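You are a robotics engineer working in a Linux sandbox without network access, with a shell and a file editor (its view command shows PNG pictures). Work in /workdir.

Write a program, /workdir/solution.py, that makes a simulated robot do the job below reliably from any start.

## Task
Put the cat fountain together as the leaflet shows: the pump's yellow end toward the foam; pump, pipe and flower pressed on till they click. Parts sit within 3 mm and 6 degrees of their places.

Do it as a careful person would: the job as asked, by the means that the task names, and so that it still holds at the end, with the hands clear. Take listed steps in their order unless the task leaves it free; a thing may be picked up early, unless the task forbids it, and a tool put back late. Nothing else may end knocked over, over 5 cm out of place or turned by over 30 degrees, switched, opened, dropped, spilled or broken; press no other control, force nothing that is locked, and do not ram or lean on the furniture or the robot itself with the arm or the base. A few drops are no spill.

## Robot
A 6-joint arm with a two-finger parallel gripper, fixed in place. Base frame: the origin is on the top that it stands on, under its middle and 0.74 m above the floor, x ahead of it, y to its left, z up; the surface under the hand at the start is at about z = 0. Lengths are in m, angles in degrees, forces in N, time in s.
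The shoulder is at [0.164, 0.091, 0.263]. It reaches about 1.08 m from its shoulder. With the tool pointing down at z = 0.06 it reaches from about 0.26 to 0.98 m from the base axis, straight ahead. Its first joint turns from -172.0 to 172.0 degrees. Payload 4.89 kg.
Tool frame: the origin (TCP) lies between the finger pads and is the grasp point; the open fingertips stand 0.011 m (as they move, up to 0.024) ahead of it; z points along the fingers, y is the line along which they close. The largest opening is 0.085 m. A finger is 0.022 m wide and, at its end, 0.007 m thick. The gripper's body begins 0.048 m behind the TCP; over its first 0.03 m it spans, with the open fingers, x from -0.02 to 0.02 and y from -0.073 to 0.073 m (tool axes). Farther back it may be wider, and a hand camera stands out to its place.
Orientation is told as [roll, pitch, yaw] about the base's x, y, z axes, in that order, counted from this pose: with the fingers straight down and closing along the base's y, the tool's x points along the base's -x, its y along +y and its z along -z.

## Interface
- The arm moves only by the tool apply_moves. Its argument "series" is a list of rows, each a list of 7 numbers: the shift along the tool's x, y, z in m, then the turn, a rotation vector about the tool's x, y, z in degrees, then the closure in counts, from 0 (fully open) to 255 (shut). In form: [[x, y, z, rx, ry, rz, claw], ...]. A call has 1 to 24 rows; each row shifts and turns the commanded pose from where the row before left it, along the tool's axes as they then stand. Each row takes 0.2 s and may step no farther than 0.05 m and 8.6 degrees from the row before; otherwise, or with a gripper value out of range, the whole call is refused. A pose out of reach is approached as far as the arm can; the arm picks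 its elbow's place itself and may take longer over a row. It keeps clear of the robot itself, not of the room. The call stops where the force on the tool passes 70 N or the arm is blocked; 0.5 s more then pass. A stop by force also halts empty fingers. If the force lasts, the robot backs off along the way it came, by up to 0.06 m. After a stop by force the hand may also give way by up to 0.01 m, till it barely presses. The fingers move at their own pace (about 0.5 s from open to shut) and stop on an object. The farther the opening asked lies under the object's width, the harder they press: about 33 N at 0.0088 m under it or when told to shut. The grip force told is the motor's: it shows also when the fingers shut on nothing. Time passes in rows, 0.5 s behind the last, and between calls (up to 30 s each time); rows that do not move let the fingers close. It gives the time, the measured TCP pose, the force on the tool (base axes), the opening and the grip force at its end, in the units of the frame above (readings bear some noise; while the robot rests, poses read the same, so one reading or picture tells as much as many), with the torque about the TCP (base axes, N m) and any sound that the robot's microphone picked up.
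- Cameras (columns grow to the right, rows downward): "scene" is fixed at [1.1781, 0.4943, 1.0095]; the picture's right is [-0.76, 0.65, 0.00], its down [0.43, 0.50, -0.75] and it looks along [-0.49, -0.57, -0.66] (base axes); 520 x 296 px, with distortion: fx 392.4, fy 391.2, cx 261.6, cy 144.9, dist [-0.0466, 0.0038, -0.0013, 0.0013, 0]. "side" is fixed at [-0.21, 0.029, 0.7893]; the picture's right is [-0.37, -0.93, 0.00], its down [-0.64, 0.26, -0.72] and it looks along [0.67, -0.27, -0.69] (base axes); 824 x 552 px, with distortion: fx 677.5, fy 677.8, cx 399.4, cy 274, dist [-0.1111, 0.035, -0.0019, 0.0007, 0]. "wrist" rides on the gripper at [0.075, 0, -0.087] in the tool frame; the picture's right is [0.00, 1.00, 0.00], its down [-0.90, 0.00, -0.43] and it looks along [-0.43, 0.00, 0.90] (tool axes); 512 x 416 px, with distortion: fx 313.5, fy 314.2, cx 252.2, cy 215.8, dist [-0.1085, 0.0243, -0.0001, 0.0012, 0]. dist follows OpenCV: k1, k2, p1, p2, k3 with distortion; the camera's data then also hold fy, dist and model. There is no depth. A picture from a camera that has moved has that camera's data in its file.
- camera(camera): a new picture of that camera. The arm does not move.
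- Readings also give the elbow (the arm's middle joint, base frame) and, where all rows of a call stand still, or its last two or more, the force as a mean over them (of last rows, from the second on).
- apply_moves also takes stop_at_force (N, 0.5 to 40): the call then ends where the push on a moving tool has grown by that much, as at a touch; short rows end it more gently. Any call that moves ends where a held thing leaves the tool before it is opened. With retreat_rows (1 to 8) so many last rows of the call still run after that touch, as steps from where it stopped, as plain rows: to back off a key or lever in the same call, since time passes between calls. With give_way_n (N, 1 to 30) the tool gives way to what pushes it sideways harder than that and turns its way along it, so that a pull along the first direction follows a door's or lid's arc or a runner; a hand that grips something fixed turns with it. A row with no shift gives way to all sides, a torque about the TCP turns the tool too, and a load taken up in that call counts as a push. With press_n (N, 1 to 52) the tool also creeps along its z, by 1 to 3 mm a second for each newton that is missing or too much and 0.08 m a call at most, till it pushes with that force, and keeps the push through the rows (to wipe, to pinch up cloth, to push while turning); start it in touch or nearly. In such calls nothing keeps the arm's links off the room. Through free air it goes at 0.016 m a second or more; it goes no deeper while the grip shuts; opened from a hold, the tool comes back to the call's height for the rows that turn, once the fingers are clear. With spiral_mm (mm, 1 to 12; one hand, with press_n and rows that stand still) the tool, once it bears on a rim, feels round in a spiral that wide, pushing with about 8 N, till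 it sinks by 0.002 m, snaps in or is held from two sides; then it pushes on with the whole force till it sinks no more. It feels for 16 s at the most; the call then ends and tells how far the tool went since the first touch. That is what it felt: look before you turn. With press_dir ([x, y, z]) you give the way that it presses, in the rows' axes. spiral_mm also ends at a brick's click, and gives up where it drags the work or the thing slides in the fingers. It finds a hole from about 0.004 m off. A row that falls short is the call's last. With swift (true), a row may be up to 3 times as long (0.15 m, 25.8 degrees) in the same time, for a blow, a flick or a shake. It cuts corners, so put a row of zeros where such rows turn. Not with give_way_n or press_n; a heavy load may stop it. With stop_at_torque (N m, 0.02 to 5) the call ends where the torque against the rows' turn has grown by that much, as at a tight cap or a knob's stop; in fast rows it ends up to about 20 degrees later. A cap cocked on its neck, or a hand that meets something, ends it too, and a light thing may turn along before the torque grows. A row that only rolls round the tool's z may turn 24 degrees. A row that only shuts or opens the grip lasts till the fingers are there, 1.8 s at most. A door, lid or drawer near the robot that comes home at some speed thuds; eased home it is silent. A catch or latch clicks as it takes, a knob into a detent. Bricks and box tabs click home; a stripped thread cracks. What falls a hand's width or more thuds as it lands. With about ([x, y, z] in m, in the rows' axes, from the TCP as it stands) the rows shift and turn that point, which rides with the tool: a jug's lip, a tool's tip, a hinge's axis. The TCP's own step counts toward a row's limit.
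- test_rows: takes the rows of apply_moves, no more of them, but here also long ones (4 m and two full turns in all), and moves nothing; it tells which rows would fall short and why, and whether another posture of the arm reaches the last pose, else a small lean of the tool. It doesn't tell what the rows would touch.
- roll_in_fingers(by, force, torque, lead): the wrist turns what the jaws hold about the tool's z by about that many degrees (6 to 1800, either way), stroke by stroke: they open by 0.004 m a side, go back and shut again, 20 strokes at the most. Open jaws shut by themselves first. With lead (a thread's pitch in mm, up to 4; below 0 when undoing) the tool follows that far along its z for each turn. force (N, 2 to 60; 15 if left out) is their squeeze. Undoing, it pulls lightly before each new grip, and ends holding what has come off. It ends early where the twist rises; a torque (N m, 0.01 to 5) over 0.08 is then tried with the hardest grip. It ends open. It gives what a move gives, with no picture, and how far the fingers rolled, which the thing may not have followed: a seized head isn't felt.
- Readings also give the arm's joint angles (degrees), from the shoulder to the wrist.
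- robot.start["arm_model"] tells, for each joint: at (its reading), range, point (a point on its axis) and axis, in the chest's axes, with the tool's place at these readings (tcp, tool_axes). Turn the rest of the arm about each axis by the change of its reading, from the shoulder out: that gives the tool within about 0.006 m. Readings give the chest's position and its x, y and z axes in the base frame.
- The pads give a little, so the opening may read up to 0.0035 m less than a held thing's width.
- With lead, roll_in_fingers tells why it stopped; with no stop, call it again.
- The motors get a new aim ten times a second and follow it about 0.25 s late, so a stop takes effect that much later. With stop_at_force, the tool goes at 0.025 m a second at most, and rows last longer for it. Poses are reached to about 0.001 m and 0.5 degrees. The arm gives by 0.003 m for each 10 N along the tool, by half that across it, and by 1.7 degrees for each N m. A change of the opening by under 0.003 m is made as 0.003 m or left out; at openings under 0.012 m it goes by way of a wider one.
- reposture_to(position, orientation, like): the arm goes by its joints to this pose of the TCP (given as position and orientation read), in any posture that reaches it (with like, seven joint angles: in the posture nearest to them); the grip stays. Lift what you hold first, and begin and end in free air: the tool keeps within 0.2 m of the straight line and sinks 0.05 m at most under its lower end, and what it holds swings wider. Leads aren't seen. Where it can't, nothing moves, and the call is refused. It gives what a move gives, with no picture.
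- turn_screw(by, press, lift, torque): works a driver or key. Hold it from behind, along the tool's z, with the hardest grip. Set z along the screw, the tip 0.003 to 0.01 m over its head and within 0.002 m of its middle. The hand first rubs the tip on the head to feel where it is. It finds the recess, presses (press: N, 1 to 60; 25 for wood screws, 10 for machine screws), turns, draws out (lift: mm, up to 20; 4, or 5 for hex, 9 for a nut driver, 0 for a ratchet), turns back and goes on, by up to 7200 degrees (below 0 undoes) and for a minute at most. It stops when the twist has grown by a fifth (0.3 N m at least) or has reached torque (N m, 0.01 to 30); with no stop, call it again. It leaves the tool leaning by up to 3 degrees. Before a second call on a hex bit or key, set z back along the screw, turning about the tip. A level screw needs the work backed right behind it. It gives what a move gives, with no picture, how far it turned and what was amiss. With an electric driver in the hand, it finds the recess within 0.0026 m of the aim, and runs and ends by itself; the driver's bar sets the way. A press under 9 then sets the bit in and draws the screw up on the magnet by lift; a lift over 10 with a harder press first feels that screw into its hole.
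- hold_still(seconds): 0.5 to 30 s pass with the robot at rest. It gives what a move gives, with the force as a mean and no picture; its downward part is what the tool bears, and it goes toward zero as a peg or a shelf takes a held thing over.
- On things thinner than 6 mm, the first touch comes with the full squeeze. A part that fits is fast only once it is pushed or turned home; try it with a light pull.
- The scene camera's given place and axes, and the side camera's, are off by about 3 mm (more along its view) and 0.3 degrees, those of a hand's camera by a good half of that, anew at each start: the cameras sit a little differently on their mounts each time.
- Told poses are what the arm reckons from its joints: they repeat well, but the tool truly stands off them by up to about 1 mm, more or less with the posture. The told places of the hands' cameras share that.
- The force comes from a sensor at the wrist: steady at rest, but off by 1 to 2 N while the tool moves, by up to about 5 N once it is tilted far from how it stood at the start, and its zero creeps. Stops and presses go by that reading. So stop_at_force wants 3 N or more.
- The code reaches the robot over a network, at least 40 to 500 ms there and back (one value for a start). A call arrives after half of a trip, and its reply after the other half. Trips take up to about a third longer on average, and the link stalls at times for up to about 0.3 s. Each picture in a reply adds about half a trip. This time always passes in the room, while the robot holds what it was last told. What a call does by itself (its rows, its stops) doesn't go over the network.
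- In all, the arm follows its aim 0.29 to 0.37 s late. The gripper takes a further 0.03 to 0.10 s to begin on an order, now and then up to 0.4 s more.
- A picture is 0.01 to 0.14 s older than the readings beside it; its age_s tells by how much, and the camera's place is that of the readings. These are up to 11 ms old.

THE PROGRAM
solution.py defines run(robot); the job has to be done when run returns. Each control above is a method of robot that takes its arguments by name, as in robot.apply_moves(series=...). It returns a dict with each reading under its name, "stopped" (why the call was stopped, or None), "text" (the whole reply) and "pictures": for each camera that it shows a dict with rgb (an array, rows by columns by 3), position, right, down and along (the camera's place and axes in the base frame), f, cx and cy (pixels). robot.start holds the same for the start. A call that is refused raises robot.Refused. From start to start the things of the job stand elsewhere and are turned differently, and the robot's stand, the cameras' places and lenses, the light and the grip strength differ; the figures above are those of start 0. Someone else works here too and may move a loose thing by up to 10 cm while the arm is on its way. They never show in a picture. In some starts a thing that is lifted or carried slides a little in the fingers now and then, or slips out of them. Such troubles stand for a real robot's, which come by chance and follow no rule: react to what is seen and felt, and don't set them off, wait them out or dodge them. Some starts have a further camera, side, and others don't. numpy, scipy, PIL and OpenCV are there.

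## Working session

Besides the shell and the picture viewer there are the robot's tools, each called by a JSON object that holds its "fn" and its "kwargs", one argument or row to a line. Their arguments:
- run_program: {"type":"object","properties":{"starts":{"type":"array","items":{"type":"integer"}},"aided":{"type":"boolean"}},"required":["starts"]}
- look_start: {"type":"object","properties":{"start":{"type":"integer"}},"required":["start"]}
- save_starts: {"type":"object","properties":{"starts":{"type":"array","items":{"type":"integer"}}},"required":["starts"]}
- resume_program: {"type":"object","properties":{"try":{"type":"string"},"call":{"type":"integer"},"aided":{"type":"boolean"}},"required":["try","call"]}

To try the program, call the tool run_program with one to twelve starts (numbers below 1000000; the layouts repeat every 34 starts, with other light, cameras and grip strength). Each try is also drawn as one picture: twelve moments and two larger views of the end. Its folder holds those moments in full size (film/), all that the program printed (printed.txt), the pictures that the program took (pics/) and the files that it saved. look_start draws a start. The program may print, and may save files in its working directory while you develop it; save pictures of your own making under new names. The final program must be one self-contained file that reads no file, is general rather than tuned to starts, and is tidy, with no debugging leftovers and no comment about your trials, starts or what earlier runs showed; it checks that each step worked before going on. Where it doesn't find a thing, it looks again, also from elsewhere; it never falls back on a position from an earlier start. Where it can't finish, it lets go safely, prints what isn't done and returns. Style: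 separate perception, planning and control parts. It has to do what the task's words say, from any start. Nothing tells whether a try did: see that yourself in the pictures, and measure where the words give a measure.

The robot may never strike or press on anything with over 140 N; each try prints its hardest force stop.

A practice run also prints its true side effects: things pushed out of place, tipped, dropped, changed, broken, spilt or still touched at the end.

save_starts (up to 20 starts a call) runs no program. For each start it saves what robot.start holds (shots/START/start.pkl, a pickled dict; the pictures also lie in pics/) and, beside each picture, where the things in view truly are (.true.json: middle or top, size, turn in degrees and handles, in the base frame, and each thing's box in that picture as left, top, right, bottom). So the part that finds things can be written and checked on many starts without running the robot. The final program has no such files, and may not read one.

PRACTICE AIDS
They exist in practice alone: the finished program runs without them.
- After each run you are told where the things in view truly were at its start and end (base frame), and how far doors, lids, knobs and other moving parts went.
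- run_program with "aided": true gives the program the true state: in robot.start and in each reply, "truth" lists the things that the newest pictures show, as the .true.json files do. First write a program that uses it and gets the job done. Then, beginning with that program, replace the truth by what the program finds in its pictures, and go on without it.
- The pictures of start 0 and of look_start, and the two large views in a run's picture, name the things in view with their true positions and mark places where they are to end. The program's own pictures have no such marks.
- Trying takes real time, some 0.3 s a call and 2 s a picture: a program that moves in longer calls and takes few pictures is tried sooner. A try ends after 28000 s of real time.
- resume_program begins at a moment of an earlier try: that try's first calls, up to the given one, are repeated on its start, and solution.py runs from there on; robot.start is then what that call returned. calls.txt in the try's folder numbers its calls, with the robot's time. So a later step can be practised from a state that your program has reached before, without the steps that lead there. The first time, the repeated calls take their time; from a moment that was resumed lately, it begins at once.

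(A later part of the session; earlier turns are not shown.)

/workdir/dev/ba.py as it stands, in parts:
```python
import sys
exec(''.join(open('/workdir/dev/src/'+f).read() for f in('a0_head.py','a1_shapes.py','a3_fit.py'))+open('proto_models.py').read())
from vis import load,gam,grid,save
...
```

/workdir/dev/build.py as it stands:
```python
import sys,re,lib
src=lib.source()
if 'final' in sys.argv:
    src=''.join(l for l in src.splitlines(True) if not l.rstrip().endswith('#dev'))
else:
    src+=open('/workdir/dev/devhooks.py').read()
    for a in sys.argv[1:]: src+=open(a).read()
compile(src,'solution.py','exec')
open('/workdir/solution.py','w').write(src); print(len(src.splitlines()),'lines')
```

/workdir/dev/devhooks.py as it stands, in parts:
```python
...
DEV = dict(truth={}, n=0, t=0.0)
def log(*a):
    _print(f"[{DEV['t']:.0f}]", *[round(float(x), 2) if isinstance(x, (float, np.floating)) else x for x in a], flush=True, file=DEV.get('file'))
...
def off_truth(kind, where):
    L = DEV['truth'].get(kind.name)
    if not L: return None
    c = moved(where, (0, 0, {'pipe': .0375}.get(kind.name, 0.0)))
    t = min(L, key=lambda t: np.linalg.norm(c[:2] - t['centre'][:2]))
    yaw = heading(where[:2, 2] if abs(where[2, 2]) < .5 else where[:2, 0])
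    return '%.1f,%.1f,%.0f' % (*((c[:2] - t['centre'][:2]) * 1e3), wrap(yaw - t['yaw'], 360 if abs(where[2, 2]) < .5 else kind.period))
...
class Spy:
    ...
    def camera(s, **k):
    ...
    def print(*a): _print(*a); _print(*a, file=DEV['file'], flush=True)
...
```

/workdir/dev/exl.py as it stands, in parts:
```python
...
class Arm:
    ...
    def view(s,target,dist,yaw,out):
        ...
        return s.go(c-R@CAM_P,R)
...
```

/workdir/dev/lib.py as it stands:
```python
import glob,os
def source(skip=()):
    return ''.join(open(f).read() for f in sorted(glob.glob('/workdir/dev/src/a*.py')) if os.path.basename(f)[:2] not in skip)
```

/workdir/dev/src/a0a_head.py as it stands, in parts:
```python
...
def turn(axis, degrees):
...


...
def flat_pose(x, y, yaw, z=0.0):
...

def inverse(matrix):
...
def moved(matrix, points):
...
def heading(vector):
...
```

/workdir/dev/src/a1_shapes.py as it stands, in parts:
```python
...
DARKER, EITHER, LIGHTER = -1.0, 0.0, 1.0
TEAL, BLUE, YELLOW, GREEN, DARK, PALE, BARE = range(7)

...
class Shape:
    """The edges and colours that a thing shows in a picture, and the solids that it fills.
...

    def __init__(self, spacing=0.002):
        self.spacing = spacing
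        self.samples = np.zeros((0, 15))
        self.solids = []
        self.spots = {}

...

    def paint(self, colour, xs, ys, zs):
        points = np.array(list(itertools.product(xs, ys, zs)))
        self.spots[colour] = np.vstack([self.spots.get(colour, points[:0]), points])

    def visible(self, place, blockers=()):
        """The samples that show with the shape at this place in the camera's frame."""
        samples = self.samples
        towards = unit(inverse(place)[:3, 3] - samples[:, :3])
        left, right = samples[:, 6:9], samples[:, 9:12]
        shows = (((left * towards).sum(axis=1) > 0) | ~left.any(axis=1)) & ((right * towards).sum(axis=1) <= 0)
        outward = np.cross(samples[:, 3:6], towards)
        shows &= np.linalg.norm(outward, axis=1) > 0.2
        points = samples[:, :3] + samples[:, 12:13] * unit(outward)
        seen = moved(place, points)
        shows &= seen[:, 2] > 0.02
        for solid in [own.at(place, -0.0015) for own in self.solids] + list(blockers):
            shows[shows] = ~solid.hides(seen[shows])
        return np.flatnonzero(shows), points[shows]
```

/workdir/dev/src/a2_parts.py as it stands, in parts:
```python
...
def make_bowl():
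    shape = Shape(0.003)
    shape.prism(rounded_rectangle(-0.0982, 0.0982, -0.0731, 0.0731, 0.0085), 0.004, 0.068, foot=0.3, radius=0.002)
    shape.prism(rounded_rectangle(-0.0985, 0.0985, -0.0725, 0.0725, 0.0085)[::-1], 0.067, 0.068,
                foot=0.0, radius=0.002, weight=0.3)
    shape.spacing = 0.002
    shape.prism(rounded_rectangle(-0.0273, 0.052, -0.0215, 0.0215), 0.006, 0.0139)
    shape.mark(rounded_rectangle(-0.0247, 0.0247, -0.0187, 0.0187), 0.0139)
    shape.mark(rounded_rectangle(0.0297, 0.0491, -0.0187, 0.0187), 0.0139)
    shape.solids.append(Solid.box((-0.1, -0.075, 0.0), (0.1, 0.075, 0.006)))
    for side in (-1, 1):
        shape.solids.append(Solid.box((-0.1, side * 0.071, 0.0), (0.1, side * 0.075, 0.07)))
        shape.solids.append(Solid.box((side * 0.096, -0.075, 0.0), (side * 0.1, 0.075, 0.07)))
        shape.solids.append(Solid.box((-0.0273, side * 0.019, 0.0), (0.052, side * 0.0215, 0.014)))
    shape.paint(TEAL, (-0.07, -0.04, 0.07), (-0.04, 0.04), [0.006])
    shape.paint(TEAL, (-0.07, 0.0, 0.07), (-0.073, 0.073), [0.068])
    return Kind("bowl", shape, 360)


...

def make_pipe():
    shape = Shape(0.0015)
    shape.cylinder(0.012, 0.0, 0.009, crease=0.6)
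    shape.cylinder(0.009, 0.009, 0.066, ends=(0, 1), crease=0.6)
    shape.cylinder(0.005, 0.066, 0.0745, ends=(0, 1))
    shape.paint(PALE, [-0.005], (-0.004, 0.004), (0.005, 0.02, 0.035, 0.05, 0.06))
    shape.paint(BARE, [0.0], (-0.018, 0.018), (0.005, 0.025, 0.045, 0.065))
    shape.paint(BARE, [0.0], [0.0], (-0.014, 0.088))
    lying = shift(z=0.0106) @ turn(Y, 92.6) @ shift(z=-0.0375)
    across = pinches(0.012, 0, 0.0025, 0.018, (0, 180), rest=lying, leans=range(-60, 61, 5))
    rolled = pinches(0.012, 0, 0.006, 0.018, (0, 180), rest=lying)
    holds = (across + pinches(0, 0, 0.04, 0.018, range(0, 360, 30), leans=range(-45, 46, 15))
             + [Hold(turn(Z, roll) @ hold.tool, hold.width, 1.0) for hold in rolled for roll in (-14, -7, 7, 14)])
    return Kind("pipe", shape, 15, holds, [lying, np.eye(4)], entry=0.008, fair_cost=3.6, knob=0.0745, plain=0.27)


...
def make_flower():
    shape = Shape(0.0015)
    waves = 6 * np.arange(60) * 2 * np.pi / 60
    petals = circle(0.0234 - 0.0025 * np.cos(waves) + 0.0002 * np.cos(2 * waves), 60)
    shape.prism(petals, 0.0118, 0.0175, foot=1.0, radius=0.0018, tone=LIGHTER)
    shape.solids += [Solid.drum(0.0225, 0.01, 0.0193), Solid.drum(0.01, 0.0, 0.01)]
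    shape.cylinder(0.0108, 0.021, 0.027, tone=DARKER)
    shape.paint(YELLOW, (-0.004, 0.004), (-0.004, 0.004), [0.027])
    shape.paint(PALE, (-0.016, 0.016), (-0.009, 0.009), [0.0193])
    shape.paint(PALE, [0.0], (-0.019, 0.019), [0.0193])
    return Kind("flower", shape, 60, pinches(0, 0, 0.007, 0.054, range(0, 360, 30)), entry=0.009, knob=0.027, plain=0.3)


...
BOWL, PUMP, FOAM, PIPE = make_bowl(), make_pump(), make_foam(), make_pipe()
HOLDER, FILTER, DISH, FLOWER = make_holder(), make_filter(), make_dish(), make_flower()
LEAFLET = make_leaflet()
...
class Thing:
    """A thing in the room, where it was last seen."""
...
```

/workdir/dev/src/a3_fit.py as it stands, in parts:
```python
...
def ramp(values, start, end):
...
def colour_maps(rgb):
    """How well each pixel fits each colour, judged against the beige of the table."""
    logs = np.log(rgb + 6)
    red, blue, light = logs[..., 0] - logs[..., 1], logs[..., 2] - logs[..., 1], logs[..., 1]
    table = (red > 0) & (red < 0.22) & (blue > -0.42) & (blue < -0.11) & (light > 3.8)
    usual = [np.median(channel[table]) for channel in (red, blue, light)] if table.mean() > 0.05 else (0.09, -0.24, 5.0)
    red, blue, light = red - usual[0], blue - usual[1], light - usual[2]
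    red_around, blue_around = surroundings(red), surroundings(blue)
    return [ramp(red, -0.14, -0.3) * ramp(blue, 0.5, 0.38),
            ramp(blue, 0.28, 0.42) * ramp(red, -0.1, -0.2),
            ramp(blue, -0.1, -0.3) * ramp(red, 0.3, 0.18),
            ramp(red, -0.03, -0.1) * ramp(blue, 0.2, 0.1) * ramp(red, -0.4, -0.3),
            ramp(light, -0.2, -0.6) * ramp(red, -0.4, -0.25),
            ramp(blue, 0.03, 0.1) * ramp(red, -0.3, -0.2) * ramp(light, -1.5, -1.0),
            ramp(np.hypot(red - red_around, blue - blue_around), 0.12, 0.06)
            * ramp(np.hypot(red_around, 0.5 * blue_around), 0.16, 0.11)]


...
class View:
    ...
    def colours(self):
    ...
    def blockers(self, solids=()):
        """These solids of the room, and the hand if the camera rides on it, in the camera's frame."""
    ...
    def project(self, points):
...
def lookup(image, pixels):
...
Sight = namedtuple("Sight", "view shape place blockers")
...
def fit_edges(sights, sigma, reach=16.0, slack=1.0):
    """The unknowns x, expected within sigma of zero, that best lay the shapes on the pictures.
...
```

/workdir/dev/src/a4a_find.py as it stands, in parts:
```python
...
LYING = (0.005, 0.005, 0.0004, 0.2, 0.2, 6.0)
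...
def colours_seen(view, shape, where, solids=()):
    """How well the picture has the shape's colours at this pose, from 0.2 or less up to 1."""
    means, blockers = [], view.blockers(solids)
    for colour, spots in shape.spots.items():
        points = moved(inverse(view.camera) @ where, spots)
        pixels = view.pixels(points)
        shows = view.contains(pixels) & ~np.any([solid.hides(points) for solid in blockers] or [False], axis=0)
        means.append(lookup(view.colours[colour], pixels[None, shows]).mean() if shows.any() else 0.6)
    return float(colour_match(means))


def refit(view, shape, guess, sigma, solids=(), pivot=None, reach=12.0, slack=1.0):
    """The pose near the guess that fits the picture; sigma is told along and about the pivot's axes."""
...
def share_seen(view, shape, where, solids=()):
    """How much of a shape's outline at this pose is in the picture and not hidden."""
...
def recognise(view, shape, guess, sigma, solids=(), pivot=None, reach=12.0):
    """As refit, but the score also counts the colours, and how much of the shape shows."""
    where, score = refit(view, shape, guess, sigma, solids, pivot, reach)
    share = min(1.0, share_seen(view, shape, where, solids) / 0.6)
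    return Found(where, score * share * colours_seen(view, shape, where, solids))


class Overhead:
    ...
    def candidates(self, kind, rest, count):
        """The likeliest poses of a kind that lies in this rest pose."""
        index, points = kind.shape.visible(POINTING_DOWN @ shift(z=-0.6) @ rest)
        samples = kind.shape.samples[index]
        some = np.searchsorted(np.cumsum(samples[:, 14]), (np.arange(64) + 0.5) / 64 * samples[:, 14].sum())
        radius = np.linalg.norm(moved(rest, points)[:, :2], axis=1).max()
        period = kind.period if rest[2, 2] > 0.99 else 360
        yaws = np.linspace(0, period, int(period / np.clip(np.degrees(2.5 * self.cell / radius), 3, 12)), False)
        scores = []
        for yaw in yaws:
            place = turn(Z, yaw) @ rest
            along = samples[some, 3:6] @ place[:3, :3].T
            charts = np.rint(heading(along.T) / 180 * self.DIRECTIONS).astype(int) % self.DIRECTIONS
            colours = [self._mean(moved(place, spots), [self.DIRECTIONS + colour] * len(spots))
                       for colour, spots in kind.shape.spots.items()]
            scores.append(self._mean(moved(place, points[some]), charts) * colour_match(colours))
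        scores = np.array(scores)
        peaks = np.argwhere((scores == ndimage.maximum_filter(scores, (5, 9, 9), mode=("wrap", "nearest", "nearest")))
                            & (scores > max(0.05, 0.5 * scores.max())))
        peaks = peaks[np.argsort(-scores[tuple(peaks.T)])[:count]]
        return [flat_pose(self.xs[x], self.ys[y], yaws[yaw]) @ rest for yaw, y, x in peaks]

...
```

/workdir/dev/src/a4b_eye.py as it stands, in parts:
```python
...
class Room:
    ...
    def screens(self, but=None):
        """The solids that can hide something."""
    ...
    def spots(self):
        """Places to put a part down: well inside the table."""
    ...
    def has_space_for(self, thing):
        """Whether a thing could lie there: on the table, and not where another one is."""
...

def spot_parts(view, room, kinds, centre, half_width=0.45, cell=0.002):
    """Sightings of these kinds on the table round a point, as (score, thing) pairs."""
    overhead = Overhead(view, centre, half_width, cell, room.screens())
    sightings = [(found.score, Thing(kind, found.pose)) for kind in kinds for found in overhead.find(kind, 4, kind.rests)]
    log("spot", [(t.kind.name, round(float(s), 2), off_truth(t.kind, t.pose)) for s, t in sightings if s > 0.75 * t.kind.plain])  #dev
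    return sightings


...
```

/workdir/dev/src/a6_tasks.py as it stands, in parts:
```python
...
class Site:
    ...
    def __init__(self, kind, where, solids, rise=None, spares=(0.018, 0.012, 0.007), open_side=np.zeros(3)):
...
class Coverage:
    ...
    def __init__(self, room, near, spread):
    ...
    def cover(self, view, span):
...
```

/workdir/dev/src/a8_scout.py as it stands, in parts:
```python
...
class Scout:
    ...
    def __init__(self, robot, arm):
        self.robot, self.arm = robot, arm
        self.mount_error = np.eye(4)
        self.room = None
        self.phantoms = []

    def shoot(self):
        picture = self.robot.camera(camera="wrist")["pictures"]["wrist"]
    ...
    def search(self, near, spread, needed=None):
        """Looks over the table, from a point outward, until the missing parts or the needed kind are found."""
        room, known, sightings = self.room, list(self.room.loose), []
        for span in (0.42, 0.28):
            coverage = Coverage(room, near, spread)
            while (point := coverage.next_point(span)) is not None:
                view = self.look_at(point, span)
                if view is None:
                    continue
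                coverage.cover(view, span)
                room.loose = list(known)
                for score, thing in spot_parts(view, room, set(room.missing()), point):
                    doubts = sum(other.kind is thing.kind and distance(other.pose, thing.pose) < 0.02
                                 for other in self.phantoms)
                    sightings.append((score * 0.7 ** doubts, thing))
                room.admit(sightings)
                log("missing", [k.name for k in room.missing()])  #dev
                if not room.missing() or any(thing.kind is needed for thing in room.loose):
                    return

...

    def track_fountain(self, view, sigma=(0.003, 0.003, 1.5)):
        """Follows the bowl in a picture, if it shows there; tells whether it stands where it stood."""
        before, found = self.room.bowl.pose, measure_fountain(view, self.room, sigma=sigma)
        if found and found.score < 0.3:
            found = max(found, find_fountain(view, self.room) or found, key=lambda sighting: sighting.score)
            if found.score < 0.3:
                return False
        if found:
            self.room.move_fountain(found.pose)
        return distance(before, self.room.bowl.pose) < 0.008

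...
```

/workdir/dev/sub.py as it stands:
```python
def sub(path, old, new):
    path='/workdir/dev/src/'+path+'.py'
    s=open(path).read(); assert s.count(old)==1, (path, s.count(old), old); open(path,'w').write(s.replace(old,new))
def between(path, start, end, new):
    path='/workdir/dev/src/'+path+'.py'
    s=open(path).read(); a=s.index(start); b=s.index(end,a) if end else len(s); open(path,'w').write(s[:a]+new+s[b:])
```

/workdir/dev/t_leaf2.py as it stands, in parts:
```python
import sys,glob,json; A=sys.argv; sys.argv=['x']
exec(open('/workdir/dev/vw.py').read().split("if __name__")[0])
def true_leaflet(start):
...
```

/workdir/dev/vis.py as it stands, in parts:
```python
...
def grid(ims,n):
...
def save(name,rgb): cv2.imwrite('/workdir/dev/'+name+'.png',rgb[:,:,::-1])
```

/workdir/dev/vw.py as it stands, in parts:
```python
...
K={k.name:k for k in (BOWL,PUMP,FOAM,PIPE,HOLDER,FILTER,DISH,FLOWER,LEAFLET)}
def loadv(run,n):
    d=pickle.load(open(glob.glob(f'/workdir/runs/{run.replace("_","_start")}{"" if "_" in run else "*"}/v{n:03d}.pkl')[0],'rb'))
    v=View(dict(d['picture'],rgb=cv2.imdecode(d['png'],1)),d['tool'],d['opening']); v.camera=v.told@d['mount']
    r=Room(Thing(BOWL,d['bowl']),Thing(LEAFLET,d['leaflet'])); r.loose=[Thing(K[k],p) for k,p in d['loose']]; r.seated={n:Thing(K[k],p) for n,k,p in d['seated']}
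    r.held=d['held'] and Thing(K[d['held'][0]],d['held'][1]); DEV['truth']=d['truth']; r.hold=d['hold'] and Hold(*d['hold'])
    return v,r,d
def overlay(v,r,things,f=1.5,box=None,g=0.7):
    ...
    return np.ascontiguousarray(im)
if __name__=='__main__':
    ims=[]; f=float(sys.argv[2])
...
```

```bash
cd /workdir/dev; python3 - <<'E'
from sub import *
sub('a4b_eye','''def spot_parts(''','''def measure_leaflet(views, room):
    """The leaflet's pose from pictures that each show a piece of its outline."""
    def sight(view):
        return Sight(view, LEAFLET.shape, lambda x: inverse(view.camera) @ room.leaflet.pose @ flat_pose(*x),
                     view.blockers(room.screens(room.leaflet)))

    fit = fit_edges([sight(view) for view in views], (0.01, 0.01, 1.0), 24.0, 1.5)
    log("leaflet", fit.x * (1e3, 1e3, 1), fit.score, fit.count)  #dev
    return room.leaflet.pose @ flat_pose(*fit.x) if fit.score > 0.6 and fit.count > 30 else room.leaflet.pose


def spot_parts(''')
sub('a8_scout','''        self.phantoms = []
''','''        self.phantoms = []
        self.leaflet_views = []
''')
sub('a8_scout','''                coverage.cover(view, span)
''','''                self.track_leaflet(view)
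                coverage.cover(view, span)
''')
sub('a8_scout','''    def track_fountain(self''','''    def track_leaflet(self, view):
        """Makes the leaflet's pose more exact with the first few pictures that show it."""
        if len(self.leaflet_views) < 5 and share_seen(view, LEAFLET.shape, self.room.leaflet.pose) > 0.1:
            self.leaflet_views.append(view)
            self.room.leaflet.pose = measure_leaflet(self.leaflet_views, self.room)

    def track_fountain(self''')
E
cat > t_spot.py <<'E'
import sys,glob,json; A=sys.argv; sys.argv=['x']
exec(open('/workdir/dev/vw.py').read().split("if __name__")[0])
KS=(PUMP,FOAM,PIPE,HOLDER,FILTER,DISH,FLOWER)
for pat in A[1:]:
  for path in sorted(glob.glob('/workdir/runs/'+pat.replace('_','_start')+'*')):
    run=path.split('/')[-1].replace('_start','_'); print('==',run); lv=[]; leaf=None
    for n in range(1,16):
        v,r,d=loadv(run,n)
        if 'search' not in d['label']:
            if n>4: break
            continue
        r.loose=[]
        if leaf is not None: r.leaflet.pose=leaf
        _l=log; log=lambda *a:None
        if share_seen(v, LEAFLET.shape, r.leaflet.pose)>.1: lv.append(v); leaf=r.leaflet.pose=measure_leaflet(lv,r)
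        c=v.camera; point=c[:3,3]+c[:3,2]*(0.03-c[2,3])/c[2,2]
        DEV['truth']=loadv(run,15)[2]['truth'] if 0 else d['truth']
        S=spot_parts(v,r,KS,point); log=_l; good={}; bad={}
        for s,t in S:
            o=off_truth(t.kind,t.pose); e=np.hypot(*map(float,o.split(',')[:2])) if o else 999
            D=good if e<8 else bad
            if D is bad and not r.has_space_for(t): continue
            D[t.kind.name]=max(D.get(t.kind.name,0),round(float(s),2))
        print(n,'TRUE',good,'false',{k:s for k,s in bad.items() if s>.6*K[k].plain})
E
time python3 t_spot.py 009
```

```text
== 009_37
4 TRUE {'pump': 0.63, 'holder': 0.37, 'filter': 0.8, 'dish': 0.43} false {'foam': 0.21, 'pipe': 0.21}
5 TRUE {'pipe': 0.23, 'holder': 0.64, 'filter': 0.8, 'flower': 0.78} false {'pump': 0.35, 'pipe': 0.24, 'dish': 0.31}
6 TRUE {'pump': 0.15, 'foam': 0.77, 'dish': 0.59} false {'pipe': 0.21}
7 TRUE {} false {}
8 TRUE {'holder': 0.64, 'filter': 0.7, 'flower': 0.56} false {'pump': 0.21, 'pipe': 0.33, 'dish': 0.32}
9 TRUE {'pump': 0.62, 'foam': 0.82} false {'pipe': 0.22}
10 TRUE {'holder': 0.65, 'filter': 0.77, 'flower': 0.69} false {'pump': 0.44, 'foam': 0.19, 'pipe': 0.35, 'dish': 0.3}
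11 TRUE {'dish': 0.65} false {'foam': 0.35, 'pipe': 0.19}
== 009_38
4 TRUE {'foam': 0.69, 'holder': 0.46, 'dish': 0.58} false {'pipe': 0.28, 'dish': 0.3}
5 TRUE {'pipe': 0.38, 'holder': 0.65, 'filter': 0.79, 'flower': 0.71} false {'foam': 0.29, 'pipe': 0.35, 'dish': 0.3}
6 TRUE {'pump': 0.65, 'foam': 0.79, 'dish': 0.7} false {'pipe': 0.24}
== 009_39
4 TRUE {'pump': 0.61, 'foam': 0.56, 'holder': 0.62, 'filter': 0.71, 'dish': 0.49} false {'foam': 0.27, 'pipe': 0.35}
5 TRUE {'holder': 0.65, 'filter': 0.75, 'flower': 0.61} false {'pipe': 0.3, 'dish': 0.31}
6 TRUE {'pump': 0.04, 'foam': 0.31, 'dish': 0.53} false {'foam': 0.22, 'pipe': 0.22}
7 TRUE {'pipe': 0.32, 'holder': 0.61, 'filter': 0.58, 'flower': 0.45} false {'pipe': 0.2, 'dish': 0.31}
== 009_40
4 TRUE {'pump': 0.59, 'foam': 0.65, 'holder': 0.4, 'filter': 0.76, 'dish': 0.24} false {'pipe': 0.27, 'dish': 0.28}
5 TRUE {'holder': 0.68, 'filter': 0.84, 'flower': 0.57} false {'pump': 0.2, 'pipe': 0.29, 'dish': 0.33}
6 TRUE {'pump': 0.13, 'dish': 0.61} false {'pipe': 0.23}
7 TRUE {'pump': 0.61, 'foam': 0.8} false {'pump': 0.27, 'foam': 0.24, 'pipe': 0.27}
8 TRUE {'pipe': 0.27, 'holder': 0.6, 'filter': 0.71, 'flower': 0.48} false {'pipe': 0.19, 'filter': 0.4, 'dish': 0.28}
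9 TRUE {'holder': 0.31, 'filter': 0.61} false {'foam': 0.22, 'pipe': 0.34, 'dish': 0.24}
10 TRUE {'holder': 0.1, 'filter': 0.75} false {'pump': 0.29, 'pipe': 0.22}
11 TRUE {'holder': 0.65, 'flower': 0.54} false {'pipe': 0.25, 'dish': 0.36}
real	2m4.062s
user	2m30.967s
sys	0m5.964s
```

```bash
cd /workdir/dev; cat > t_pipe.py <<'E'
import sys,glob,json; A=sys.argv; sys.argv=['x']
exec(open('/workdir/dev/vw.py').read().split("if __name__")[0])
ims=[]
for a in A[1:]:
    run,n=a.split(':'); v,r,d=loadv(run,int(n)); t=d['truth']['pipe'][0]
    w=flat_pose(*t['centre'][:2],t['yaw'])@PIPE.rests[0] if t['tilt']>45 else flat_pose(*t['centre'][:2],0)
    r.loose=[]
    f=refit(v,PIPE.shape,w,LYING,r.screens(),reach=8.)
    m=[]
    for c,sp in PIPE.shape.spots.items(): m.append(float(lookup(v.colours[c],v.project(moved(f.pose,sp))[None]).mean()))
    print(a,'edge',round(f.score,2),'colours',np.round(m,2),'share',share_seen(v,PIPE.shape,f.pose,r.screens()),'grain',round(v.grain,2),'dist',round(np.linalg.norm(v.camera[:3,3]-t['centre']),2))
    u=v.project(np.array([t['centre']]))[0].astype(int); x0,y0=np.clip(u-50,0,v.size-100); box=(x0,y0,x0+100,y0+100)
    ims+= [overlay(v,r,[],4,box,1.0),overlay(v,r,[Thing(PIPE,f.pose)],4,box,1.0)]
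    for c in (PALE,BARE): ims.append(cv2.resize(np.repeat((v.colours[c][y0:y0+100,x0:x0+100,None]*255).astype(np.uint8),3,2),(400,400)))
save('a',grid(ims,4))
E
python3 t_pipe.py 009_37:5 009_40:8 009_39:7 009_38:5
```

```text
009_37:5 edge 0.39 colours [1.   0.82] share 1.0 grain 0.96 dist 0.57
009_40:8 edge 0.29 colours [0.9 1. ] share 1.0 grain 1.01 dist 0.5
009_39:7 edge 0.32 colours [0.99 1.  ] share 1.0 grain 1.41 dist 0.5
009_38:5 edge 0.43 colours [1.   0.87] share 1.0 grain 1.02 dist 0.47
```

View /workdir/dev/a.png

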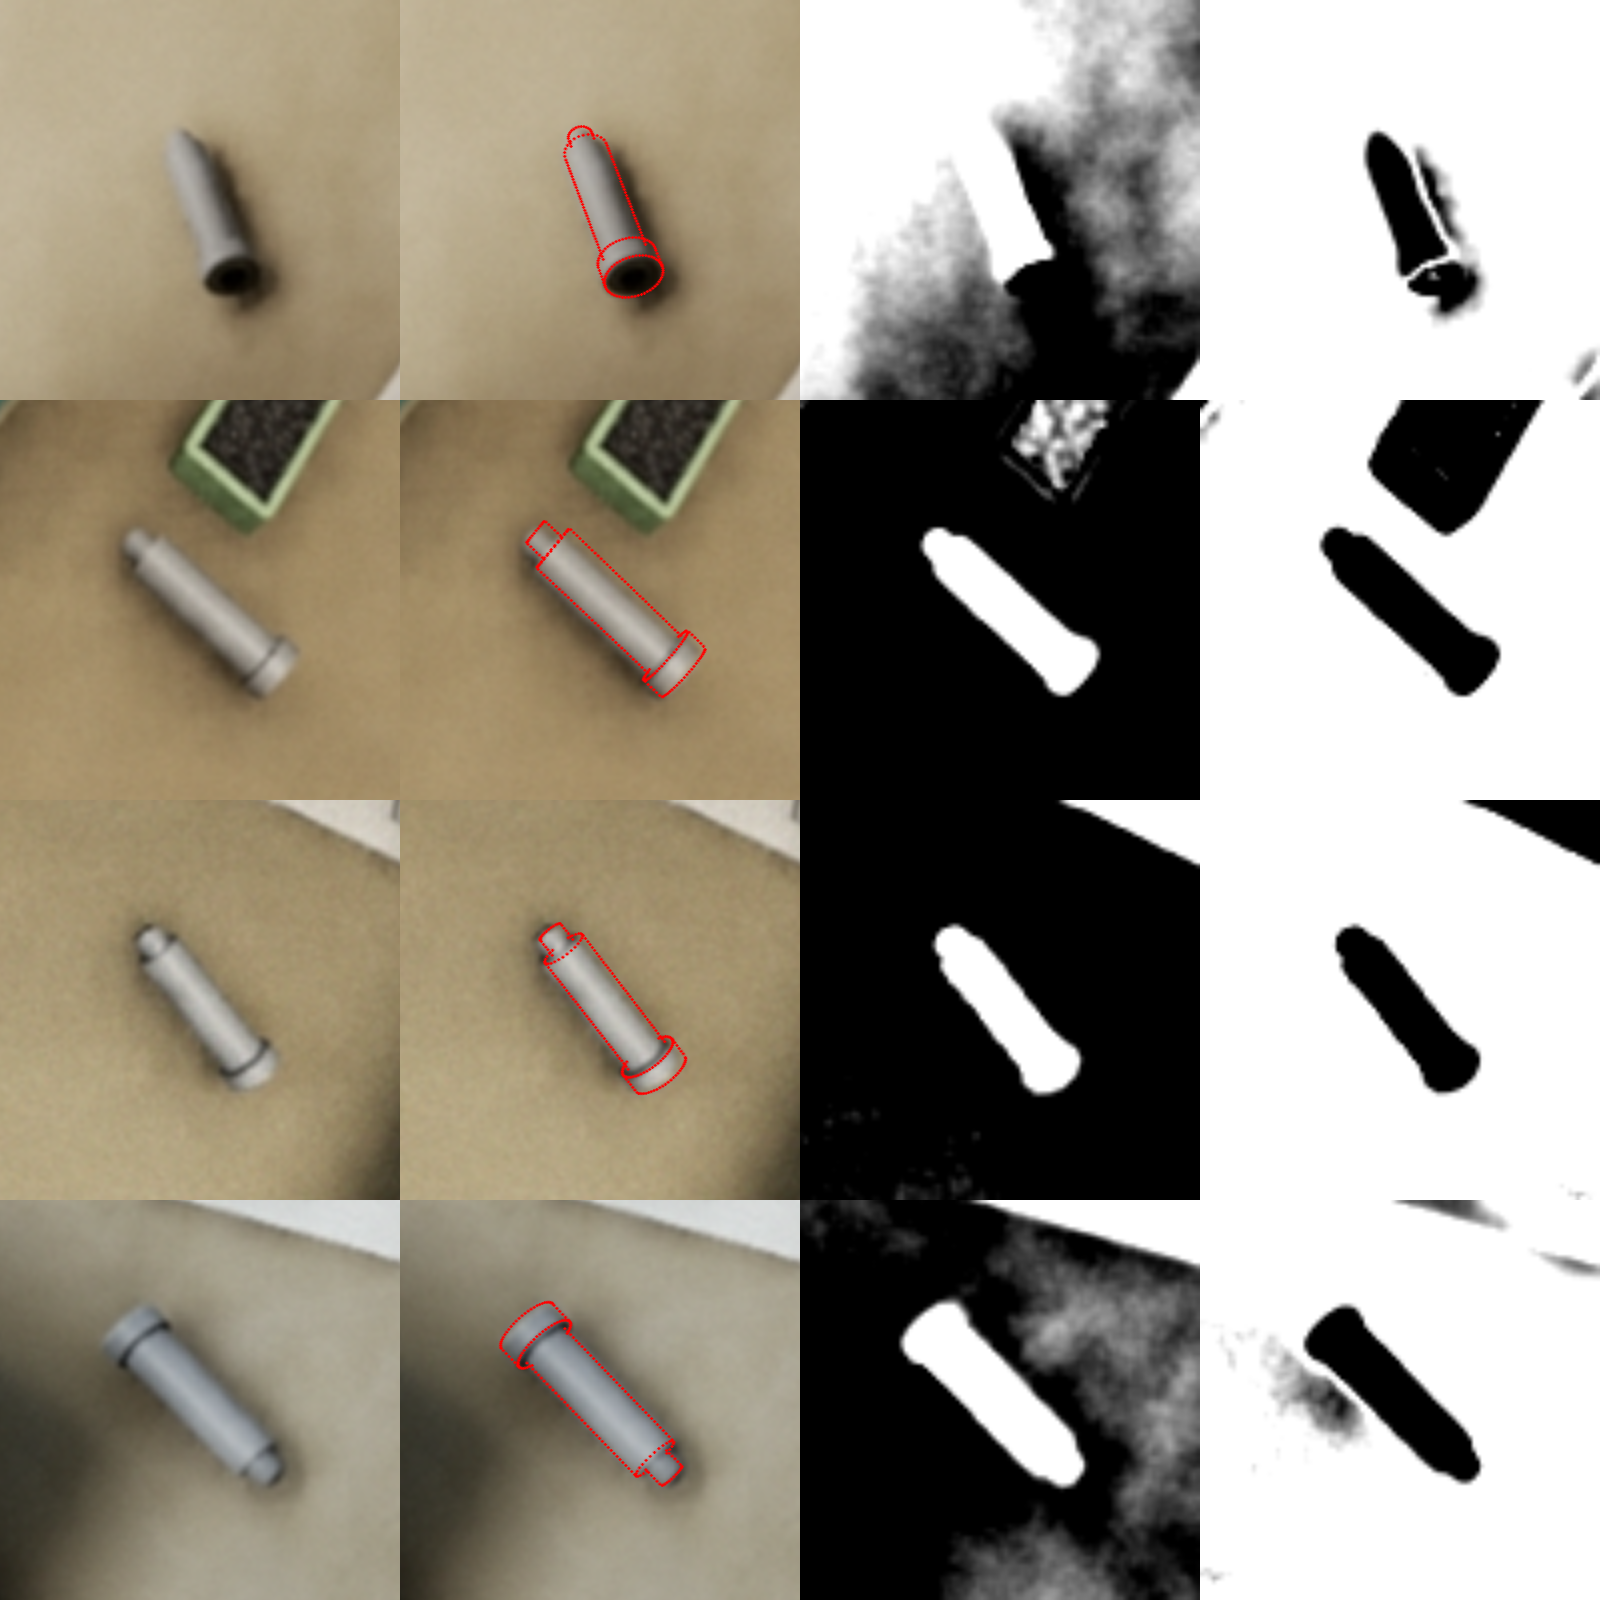

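```bash
cd /workdir/dev; python3 - <<'E'
from sub import *
sub('a1_shapes','TEAL, BLUE, YELLOW, GREEN, DARK, PALE, BARE = range(7)','TEAL, BLUE, YELLOW, GREEN, DARK, PALE, GREY, BARE = range(8)')
sub('a1_shapes','''    def __init__(self, spacing=0.002):
        self.spacing = spacing
''','''    def __init__(self, spacing=0.002, turned=False):
        self.spacing = spacing
        self.turned = turned  # it looks alike from all sides, and has soft edges
''')
sub('a1_shapes','self.spots = {}','self.spots = []')
between('a1_shapes','    def paint(','    def visible','''    def paint(self, colour, *grids):
        """A patch that has to show this colour, as grids of xs, ys and zs."""
        self.spots.append((colour, np.array([point for grid in grids for point in itertools.product(*grid)])))

''')
s=open('src/a2_parts.py').read()
import re
s=s.replace('''    shape.paint(TEAL, (-0.07, -0.04, 0.07), (-0.04, 0.04), [0.006])
    shape.paint(TEAL, (-0.07, 0.0, 0.07), (-0.073, 0.073), [0.068])
''','''    shape.paint(TEAL, ((-0.07, -0.04, 0.07), (-0.04, 0.04), [0.006]), ((-0.07, 0.0, 0.07), (-0.073, 0.073), [0.068]))
''')
s=s.replace('''    shape.paint(PALE, (-0.016, 0.016), (-0.009, 0.009), [0.0193])
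    shape.paint(PALE, [0.0], (-0.019, 0.019), [0.0193])
''','''    shape.paint(PALE, ((-0.016, 0.016), (-0.009, 0.009), [0.0193]), ([0.0], (-0.019, 0.019), [0.0193]))
''')
s=s.replace('''    shape.paint(PALE, [-0.005], (-0.004, 0.004), (0.005, 0.02, 0.035, 0.05, 0.06))
    shape.paint(BARE, [0.0], (-0.018, 0.018), (0.005, 0.025, 0.045, 0.065))
    shape.paint(BARE, [0.0], [0.0], (-0.014, 0.088))
''','''    shape.paint(GREY, ([-0.005], (-0.003, 0.003), (0.005, 0.02, 0.035, 0.05, 0.06)))
    for side in (-1, 1):
        shape.paint(BARE, ([0.0], [side * 0.019], (0.005, 0.025, 0.045, 0.065)), ([0.0], [0.0], [0.037 + side * 0.055]))
''')
s=re.sub(r'shape\.paint\((\w+), (?!\(\(|\(\[)(.*)\)\n',r'shape.paint(\1, (\2))\n',s)
s=s.replace('''def make_pipe():
    shape = Shape(0.0015)''','''def make_pipe():
    shape = Shape(0.0015, turned=True)''')
open('src/a2_parts.py','w').write(s)
sub('a3_fit','''    return [ramp(red, -0.14''','''    neutral = ramp(red, -0.3, -0.2) * ramp(light, -1.5, -1.0)
    return [ramp(red, -0.14''')
sub('a3_fit','''            ramp(blue, 0.03, 0.1) * ramp(red, -0.3, -0.2) * ramp(light, -1.5, -1.0),
''','''            ramp(blue, 0.03, 0.1) * neutral,
            ramp(blue - blue_around, 0.03, 0.08) * neutral,
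''')
sub('a4a_find','''    for colour, spots in shape.spots.items():
        points = moved(inverse(view.camera) @ where, spots)''','''    if shape.turned:
        where = where @ turn(Z, heading(-(inverse(where) @ view.camera)[:2, 3]))
    for colour, spots in shape.spots:
        points = moved(inverse(view.camera) @ where, spots)''')
sub('a4a_find','for colour, spots in kind.shape.spots.items()]','for colour, spots in kind.shape.spots]')
sub('a4a_find','refit(view, shape, guess, sigma, solids, pivot, reach)\n    share','refit(view, shape, guess, sigma, solids, pivot, reach, 1.5 if shape.turned else 1.0)\n    share')
E
grep -n "paint" src/a2_parts.py; sed -i 's/KS=(PUMP,FOAM,PIPE,HOLDER,FILTER,DISH,FLOWER)/KS=[K[k] for k in A.pop(1).split(",")]/' t_spot.py; python3 t_spot.py pipe 008 009
```

```text
52:    shape.paint(TEAL, ((-0.07, -0.04, 0.07), (-0.04, 0.04), [0.006]), ((-0.07, 0.0, 0.07), (-0.073, 0.073), [0.068]))
61:    shape.paint(DARK, ((-0.018, -0.006, 0.008), (-0.012, 0.012), [0.032]))
62:    shape.paint(YELLOW, ([0.0195], (-0.011, 0.0, 0.011), [0.032]))
70:    shape.paint(BLUE, ((-0.005, 0.005), (-0.012, 0.0, 0.012), [0.028]))
84:    shape.paint(GREY, ([-0.005], (-0.003, 0.003), (0.005, 0.02, 0.035, 0.05, 0.06)))
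86:        shape.paint(BARE, ([0.0], [side * 0.019], (0.005, 0.025, 0.045, 0.065)), ([0.0], [0.0], [0.037 + side * 0.055]))
105:    shape.paint(PALE, ((-0.085, -0.025, 0.025, 0.085), (-0.06, 0.06), [0.004]))
115:    shape.paint(DARK, ((-0.01, 0.01), (-0.036, 0.0, 0.036), [0.016]))
116:    shape.paint(GREEN, ((-0.019, 0.019), (-0.04, -0.015, 0.015, 0.04), [0.016]))
128:    shape.paint(PALE, ((-0.08, -0.04, 0.04, 0.08), (-0.05, 0.05), [0.0095]))
140:    shape.paint(YELLOW, ((-0.004, 0.004), (-0.004, 0.004), [0.027]))
141:    shape.paint(PALE, ((-0.016, 0.016), (-0.009, 0.009), [0.0193]), ([0.0], (-0.019, 0.019), [0.0193]))
== 008_36
== 009_37
4 TRUE {} false {'pipe': 0.2}
5 TRUE {'pipe': 0.36} false {'pipe': 0.29}
6 TRUE {} false {'pipe': 0.21}
7 TRUE {} false {}
8 TRUE {} false {'pipe': 0.24}
9 TRUE {} false {}
10 TRUE {} false {'pipe': 0.24}
11 TRUE {} false {}
== 009_38
4 TRUE {} false {'pipe': 0.22}
5 TRUE {'pipe': 0.43} false {'pipe': 0.29}
6 TRUE {} false {}
== 009_39
4 TRUE {} false {'pipe': 0.22}
5 TRUE {} false {'pipe': 0.27}
6 TRUE {} false {}
7 TRUE {'pipe': 0.42} false {}
== 009_40
4 TRUE {} false {'pipe': 0.26}
5 TRUE {} false {'pipe': 0.24}
6 TRUE {} false {'pipe': 0.21}
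7 TRUE {} false {}
8 TRUE {'pipe': 0.34} false {}
9 TRUE {} false {'pipe': 0.3}
10 TRUE {} false {}
11 TRUE {} false {'pipe': 0.2}
```

```bash
cd /workdir/dev; sed -i 's/knob=0.0745, plain=0.27/knob=0.0745, plain=0.3/' src/a2_parts.py; python3 build.py; python3 -m pyflakes /workdir/solution.py 2>&1 | head
```

```text
1924 lines
python3.13: No module named pyflakes
```

{"fn": "run_program", "kwargs": {
  "starts": [37,40,55],
  "aided": true
}}

```text
start 37: the program ran to its end; ended at 374 s after 239 calls; force stops 0; side effects: none; picture: runs/010_start37/film.png
truly, at the start (base frame, m): fountain bowl middle [0.519, -0.172, 0.035], turned -86.0 degrees; foam strainer middle [0.937, -0.117, 0.014], turned 71.0 degrees; filter holder middle [0.277, -0.268, 0.015], turned 171.0 degrees; carbon filter middle [0.378, -0.43, 0.008], turned 172.0 degrees; carbon filter middle [0.549, -0.396, 0.008], turned 116.0 degrees; drinking dish middle [0.722, -0.39, 0.017], turned 86.0 degrees; fountain pump middle [0.834, -0.217, 0.02], turned -132.0 degrees; riser pipe middle [0.291, -0.082, 0.011], turned 55.0 degrees; flower spout middle [0.229, -0.48, 0.014], turned -79.0 degrees
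truly, at the end (base frame, m): fountain bowl middle [0.519, -0.172, 0.035], turned -86.0 degrees; foam strainer middle [0.522, -0.212, 0.02], turned 95.0 degrees; filter holder middle [0.52, -0.172, 0.063], turned -86.0 degrees; carbon filter middle [0.515, -0.118, 0.06], turned -86.0 degrees; carbon filter middle [0.524, -0.227, 0.06], turned 94.0 degrees; drinking dish middle [0.52, -0.171, 0.081], turned 94.0 degrees; fountain pump middle [0.519, -0.172, 0.026], turned -86.0 degrees; riser pipe middle [0.519, -0.172, 0.076], turned -178.0 degrees; flower spout middle [0.519, -0.172, 0.118], turned -26.0 degrees
foam: the part does not sit right
The fountain is put together.

start 40: the program ran to its end; ended at 443 s after 298 calls; force stops 0; side effects: none; picture: runs/010_start40/film.png
truly, at the start (base frame, m): fountain bowl middle [0.65, -0.112, 0.035], turned 87.0 degrees; foam strainer middle [0.79, -0.171, 0.014], turned 46.0 degrees; filter holder middle [0.265, -0.244, 0.015], turned 177.0 degrees; carbon filter middle [0.495, -0.234, 0.008], turned -180.0 degrees; carbon filter middle [0.439, -0.399, 0.008], turned 45.0 degrees; drinking dish middle [0.88, -0.451, 0.017], turned 112.0 degrees; fountain pump middle [0.847, -0.283, 0.02], turned 154.0 degrees; riser pipe middle [0.477, -0.14, 0.011], turned -5.0 degrees; flower spout middle [0.1, -0.312, 0.014], turned -100.0 degrees; leaflet middle [0.54, -0.596, 0.133], turned -179.0 degrees
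truly, at the end (base frame, m): fountain bowl middle [0.65, -0.112, 0.035], turned 87.0 degrees; foam strainer middle [0.653, -0.072, 0.02], turned 87.0 degrees; filter holder middle [0.65, -0.112, 0.063], turned -93.0 degrees; carbon filter middle [0.649, -0.166, 0.063], turned -93.0 degrees; carbon filter middle [0.439, -0.399, 0.008], turned 45.0 degrees; drinking dish middle [0.88, -0.451, 0.017], turned 112.0 degrees; fountain pump middle [0.65, -0.112, 0.026], turned 87.0 degrees; riser pipe middle [0.65, -0.112, 0.076], turned -161.0 degrees; flower spout middle [0.1, -0.312, 0.014], turned -100.0 degrees
pump: the arm stopped on its way (stopped in row 5: the held thing left the tool; the commanded pose is now the measured one)
then: the part has left the fingers
first filter: the part does not sit right
first filter: there is no way to take the part there
first filter: the part does not sit right
first filter: the fingers met something
first filter: the part does not sit right
first filter: the part does not sit right
first filter: the part does not sit right
first filter: the fingers met something
first filter: the part does not sit right
first filter: the arm stopped on its way (stopped in row 7: the held thing left the tool; the commanded pose is now the measured one)
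then: the part has left the fingers
Stopped: gave up on the first filter
Not done: first filter, second filter, dish, flower

start 55: the program ran to its end; ended at 429 s after 254 calls; force stops 0; side effects: none; picture: runs/010_start55/film.png
truly, at the start (base frame, m): fountain bowl middle [0.568, -0.106, 0.035], turned 149.0 degrees; foam strainer middle [0.819, -0.275, 0.014], turned 73.0 degrees; filter holder middle [0.29, -0.166, 0.015], turned -93.0 degrees; carbon filter middle [0.395, -0.437, 0.008], turned -90.0 degrees; carbon filter middle [0.226, -0.506, 0.008], turned 95.0 degrees; drinking dish middle [0.588, -0.415, 0.017], turned -170.0 degrees; fountain pump middle [0.81, -0.182, 0.02], turned -132.0 degrees; riser pipe middle [0.184, -0.287, 0.038], turned -153.0 degrees; flower spout middle [0.333, -0.363, 0.014], turned 6.0 degrees
truly, at the end (base frame, m): fountain bowl middle [0.568, -0.106, 0.035], turned 149.0 degrees; foam strainer middle [0.533, -0.085, 0.02], turned 149.0 degrees; filter holder middle [0.569, -0.106, 0.063], turned -31.0 degrees; carbon filter middle [0.616, -0.134, 0.06], turned -31.0 degrees; carbon filter middle [0.522, -0.078, 0.06], turned 149.0 degrees; drinking dish middle [0.567, -0.106, 0.081], turned 149.0 degrees; fountain pump middle [0.568, -0.106, 0.026], turned 149.0 degrees; riser pipe middle [0.568, -0.106, 0.076], turned -101.0 degrees; flower spout middle [0.568, -0.106, 0.118], turned 29.0 degrees
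foam: the part does not sit right
pipe: the part has left the fingers
pipe: the arm stopped on its way (stopped in row 1: the held thing left the tool; the commanded pose is now the measured one)
first filter: the arm stopped on its way (stopped in row 3: the held thing left the tool; the commanded pose is now the measured one)
then: the part has left the fingers
The fountain is put together.
```

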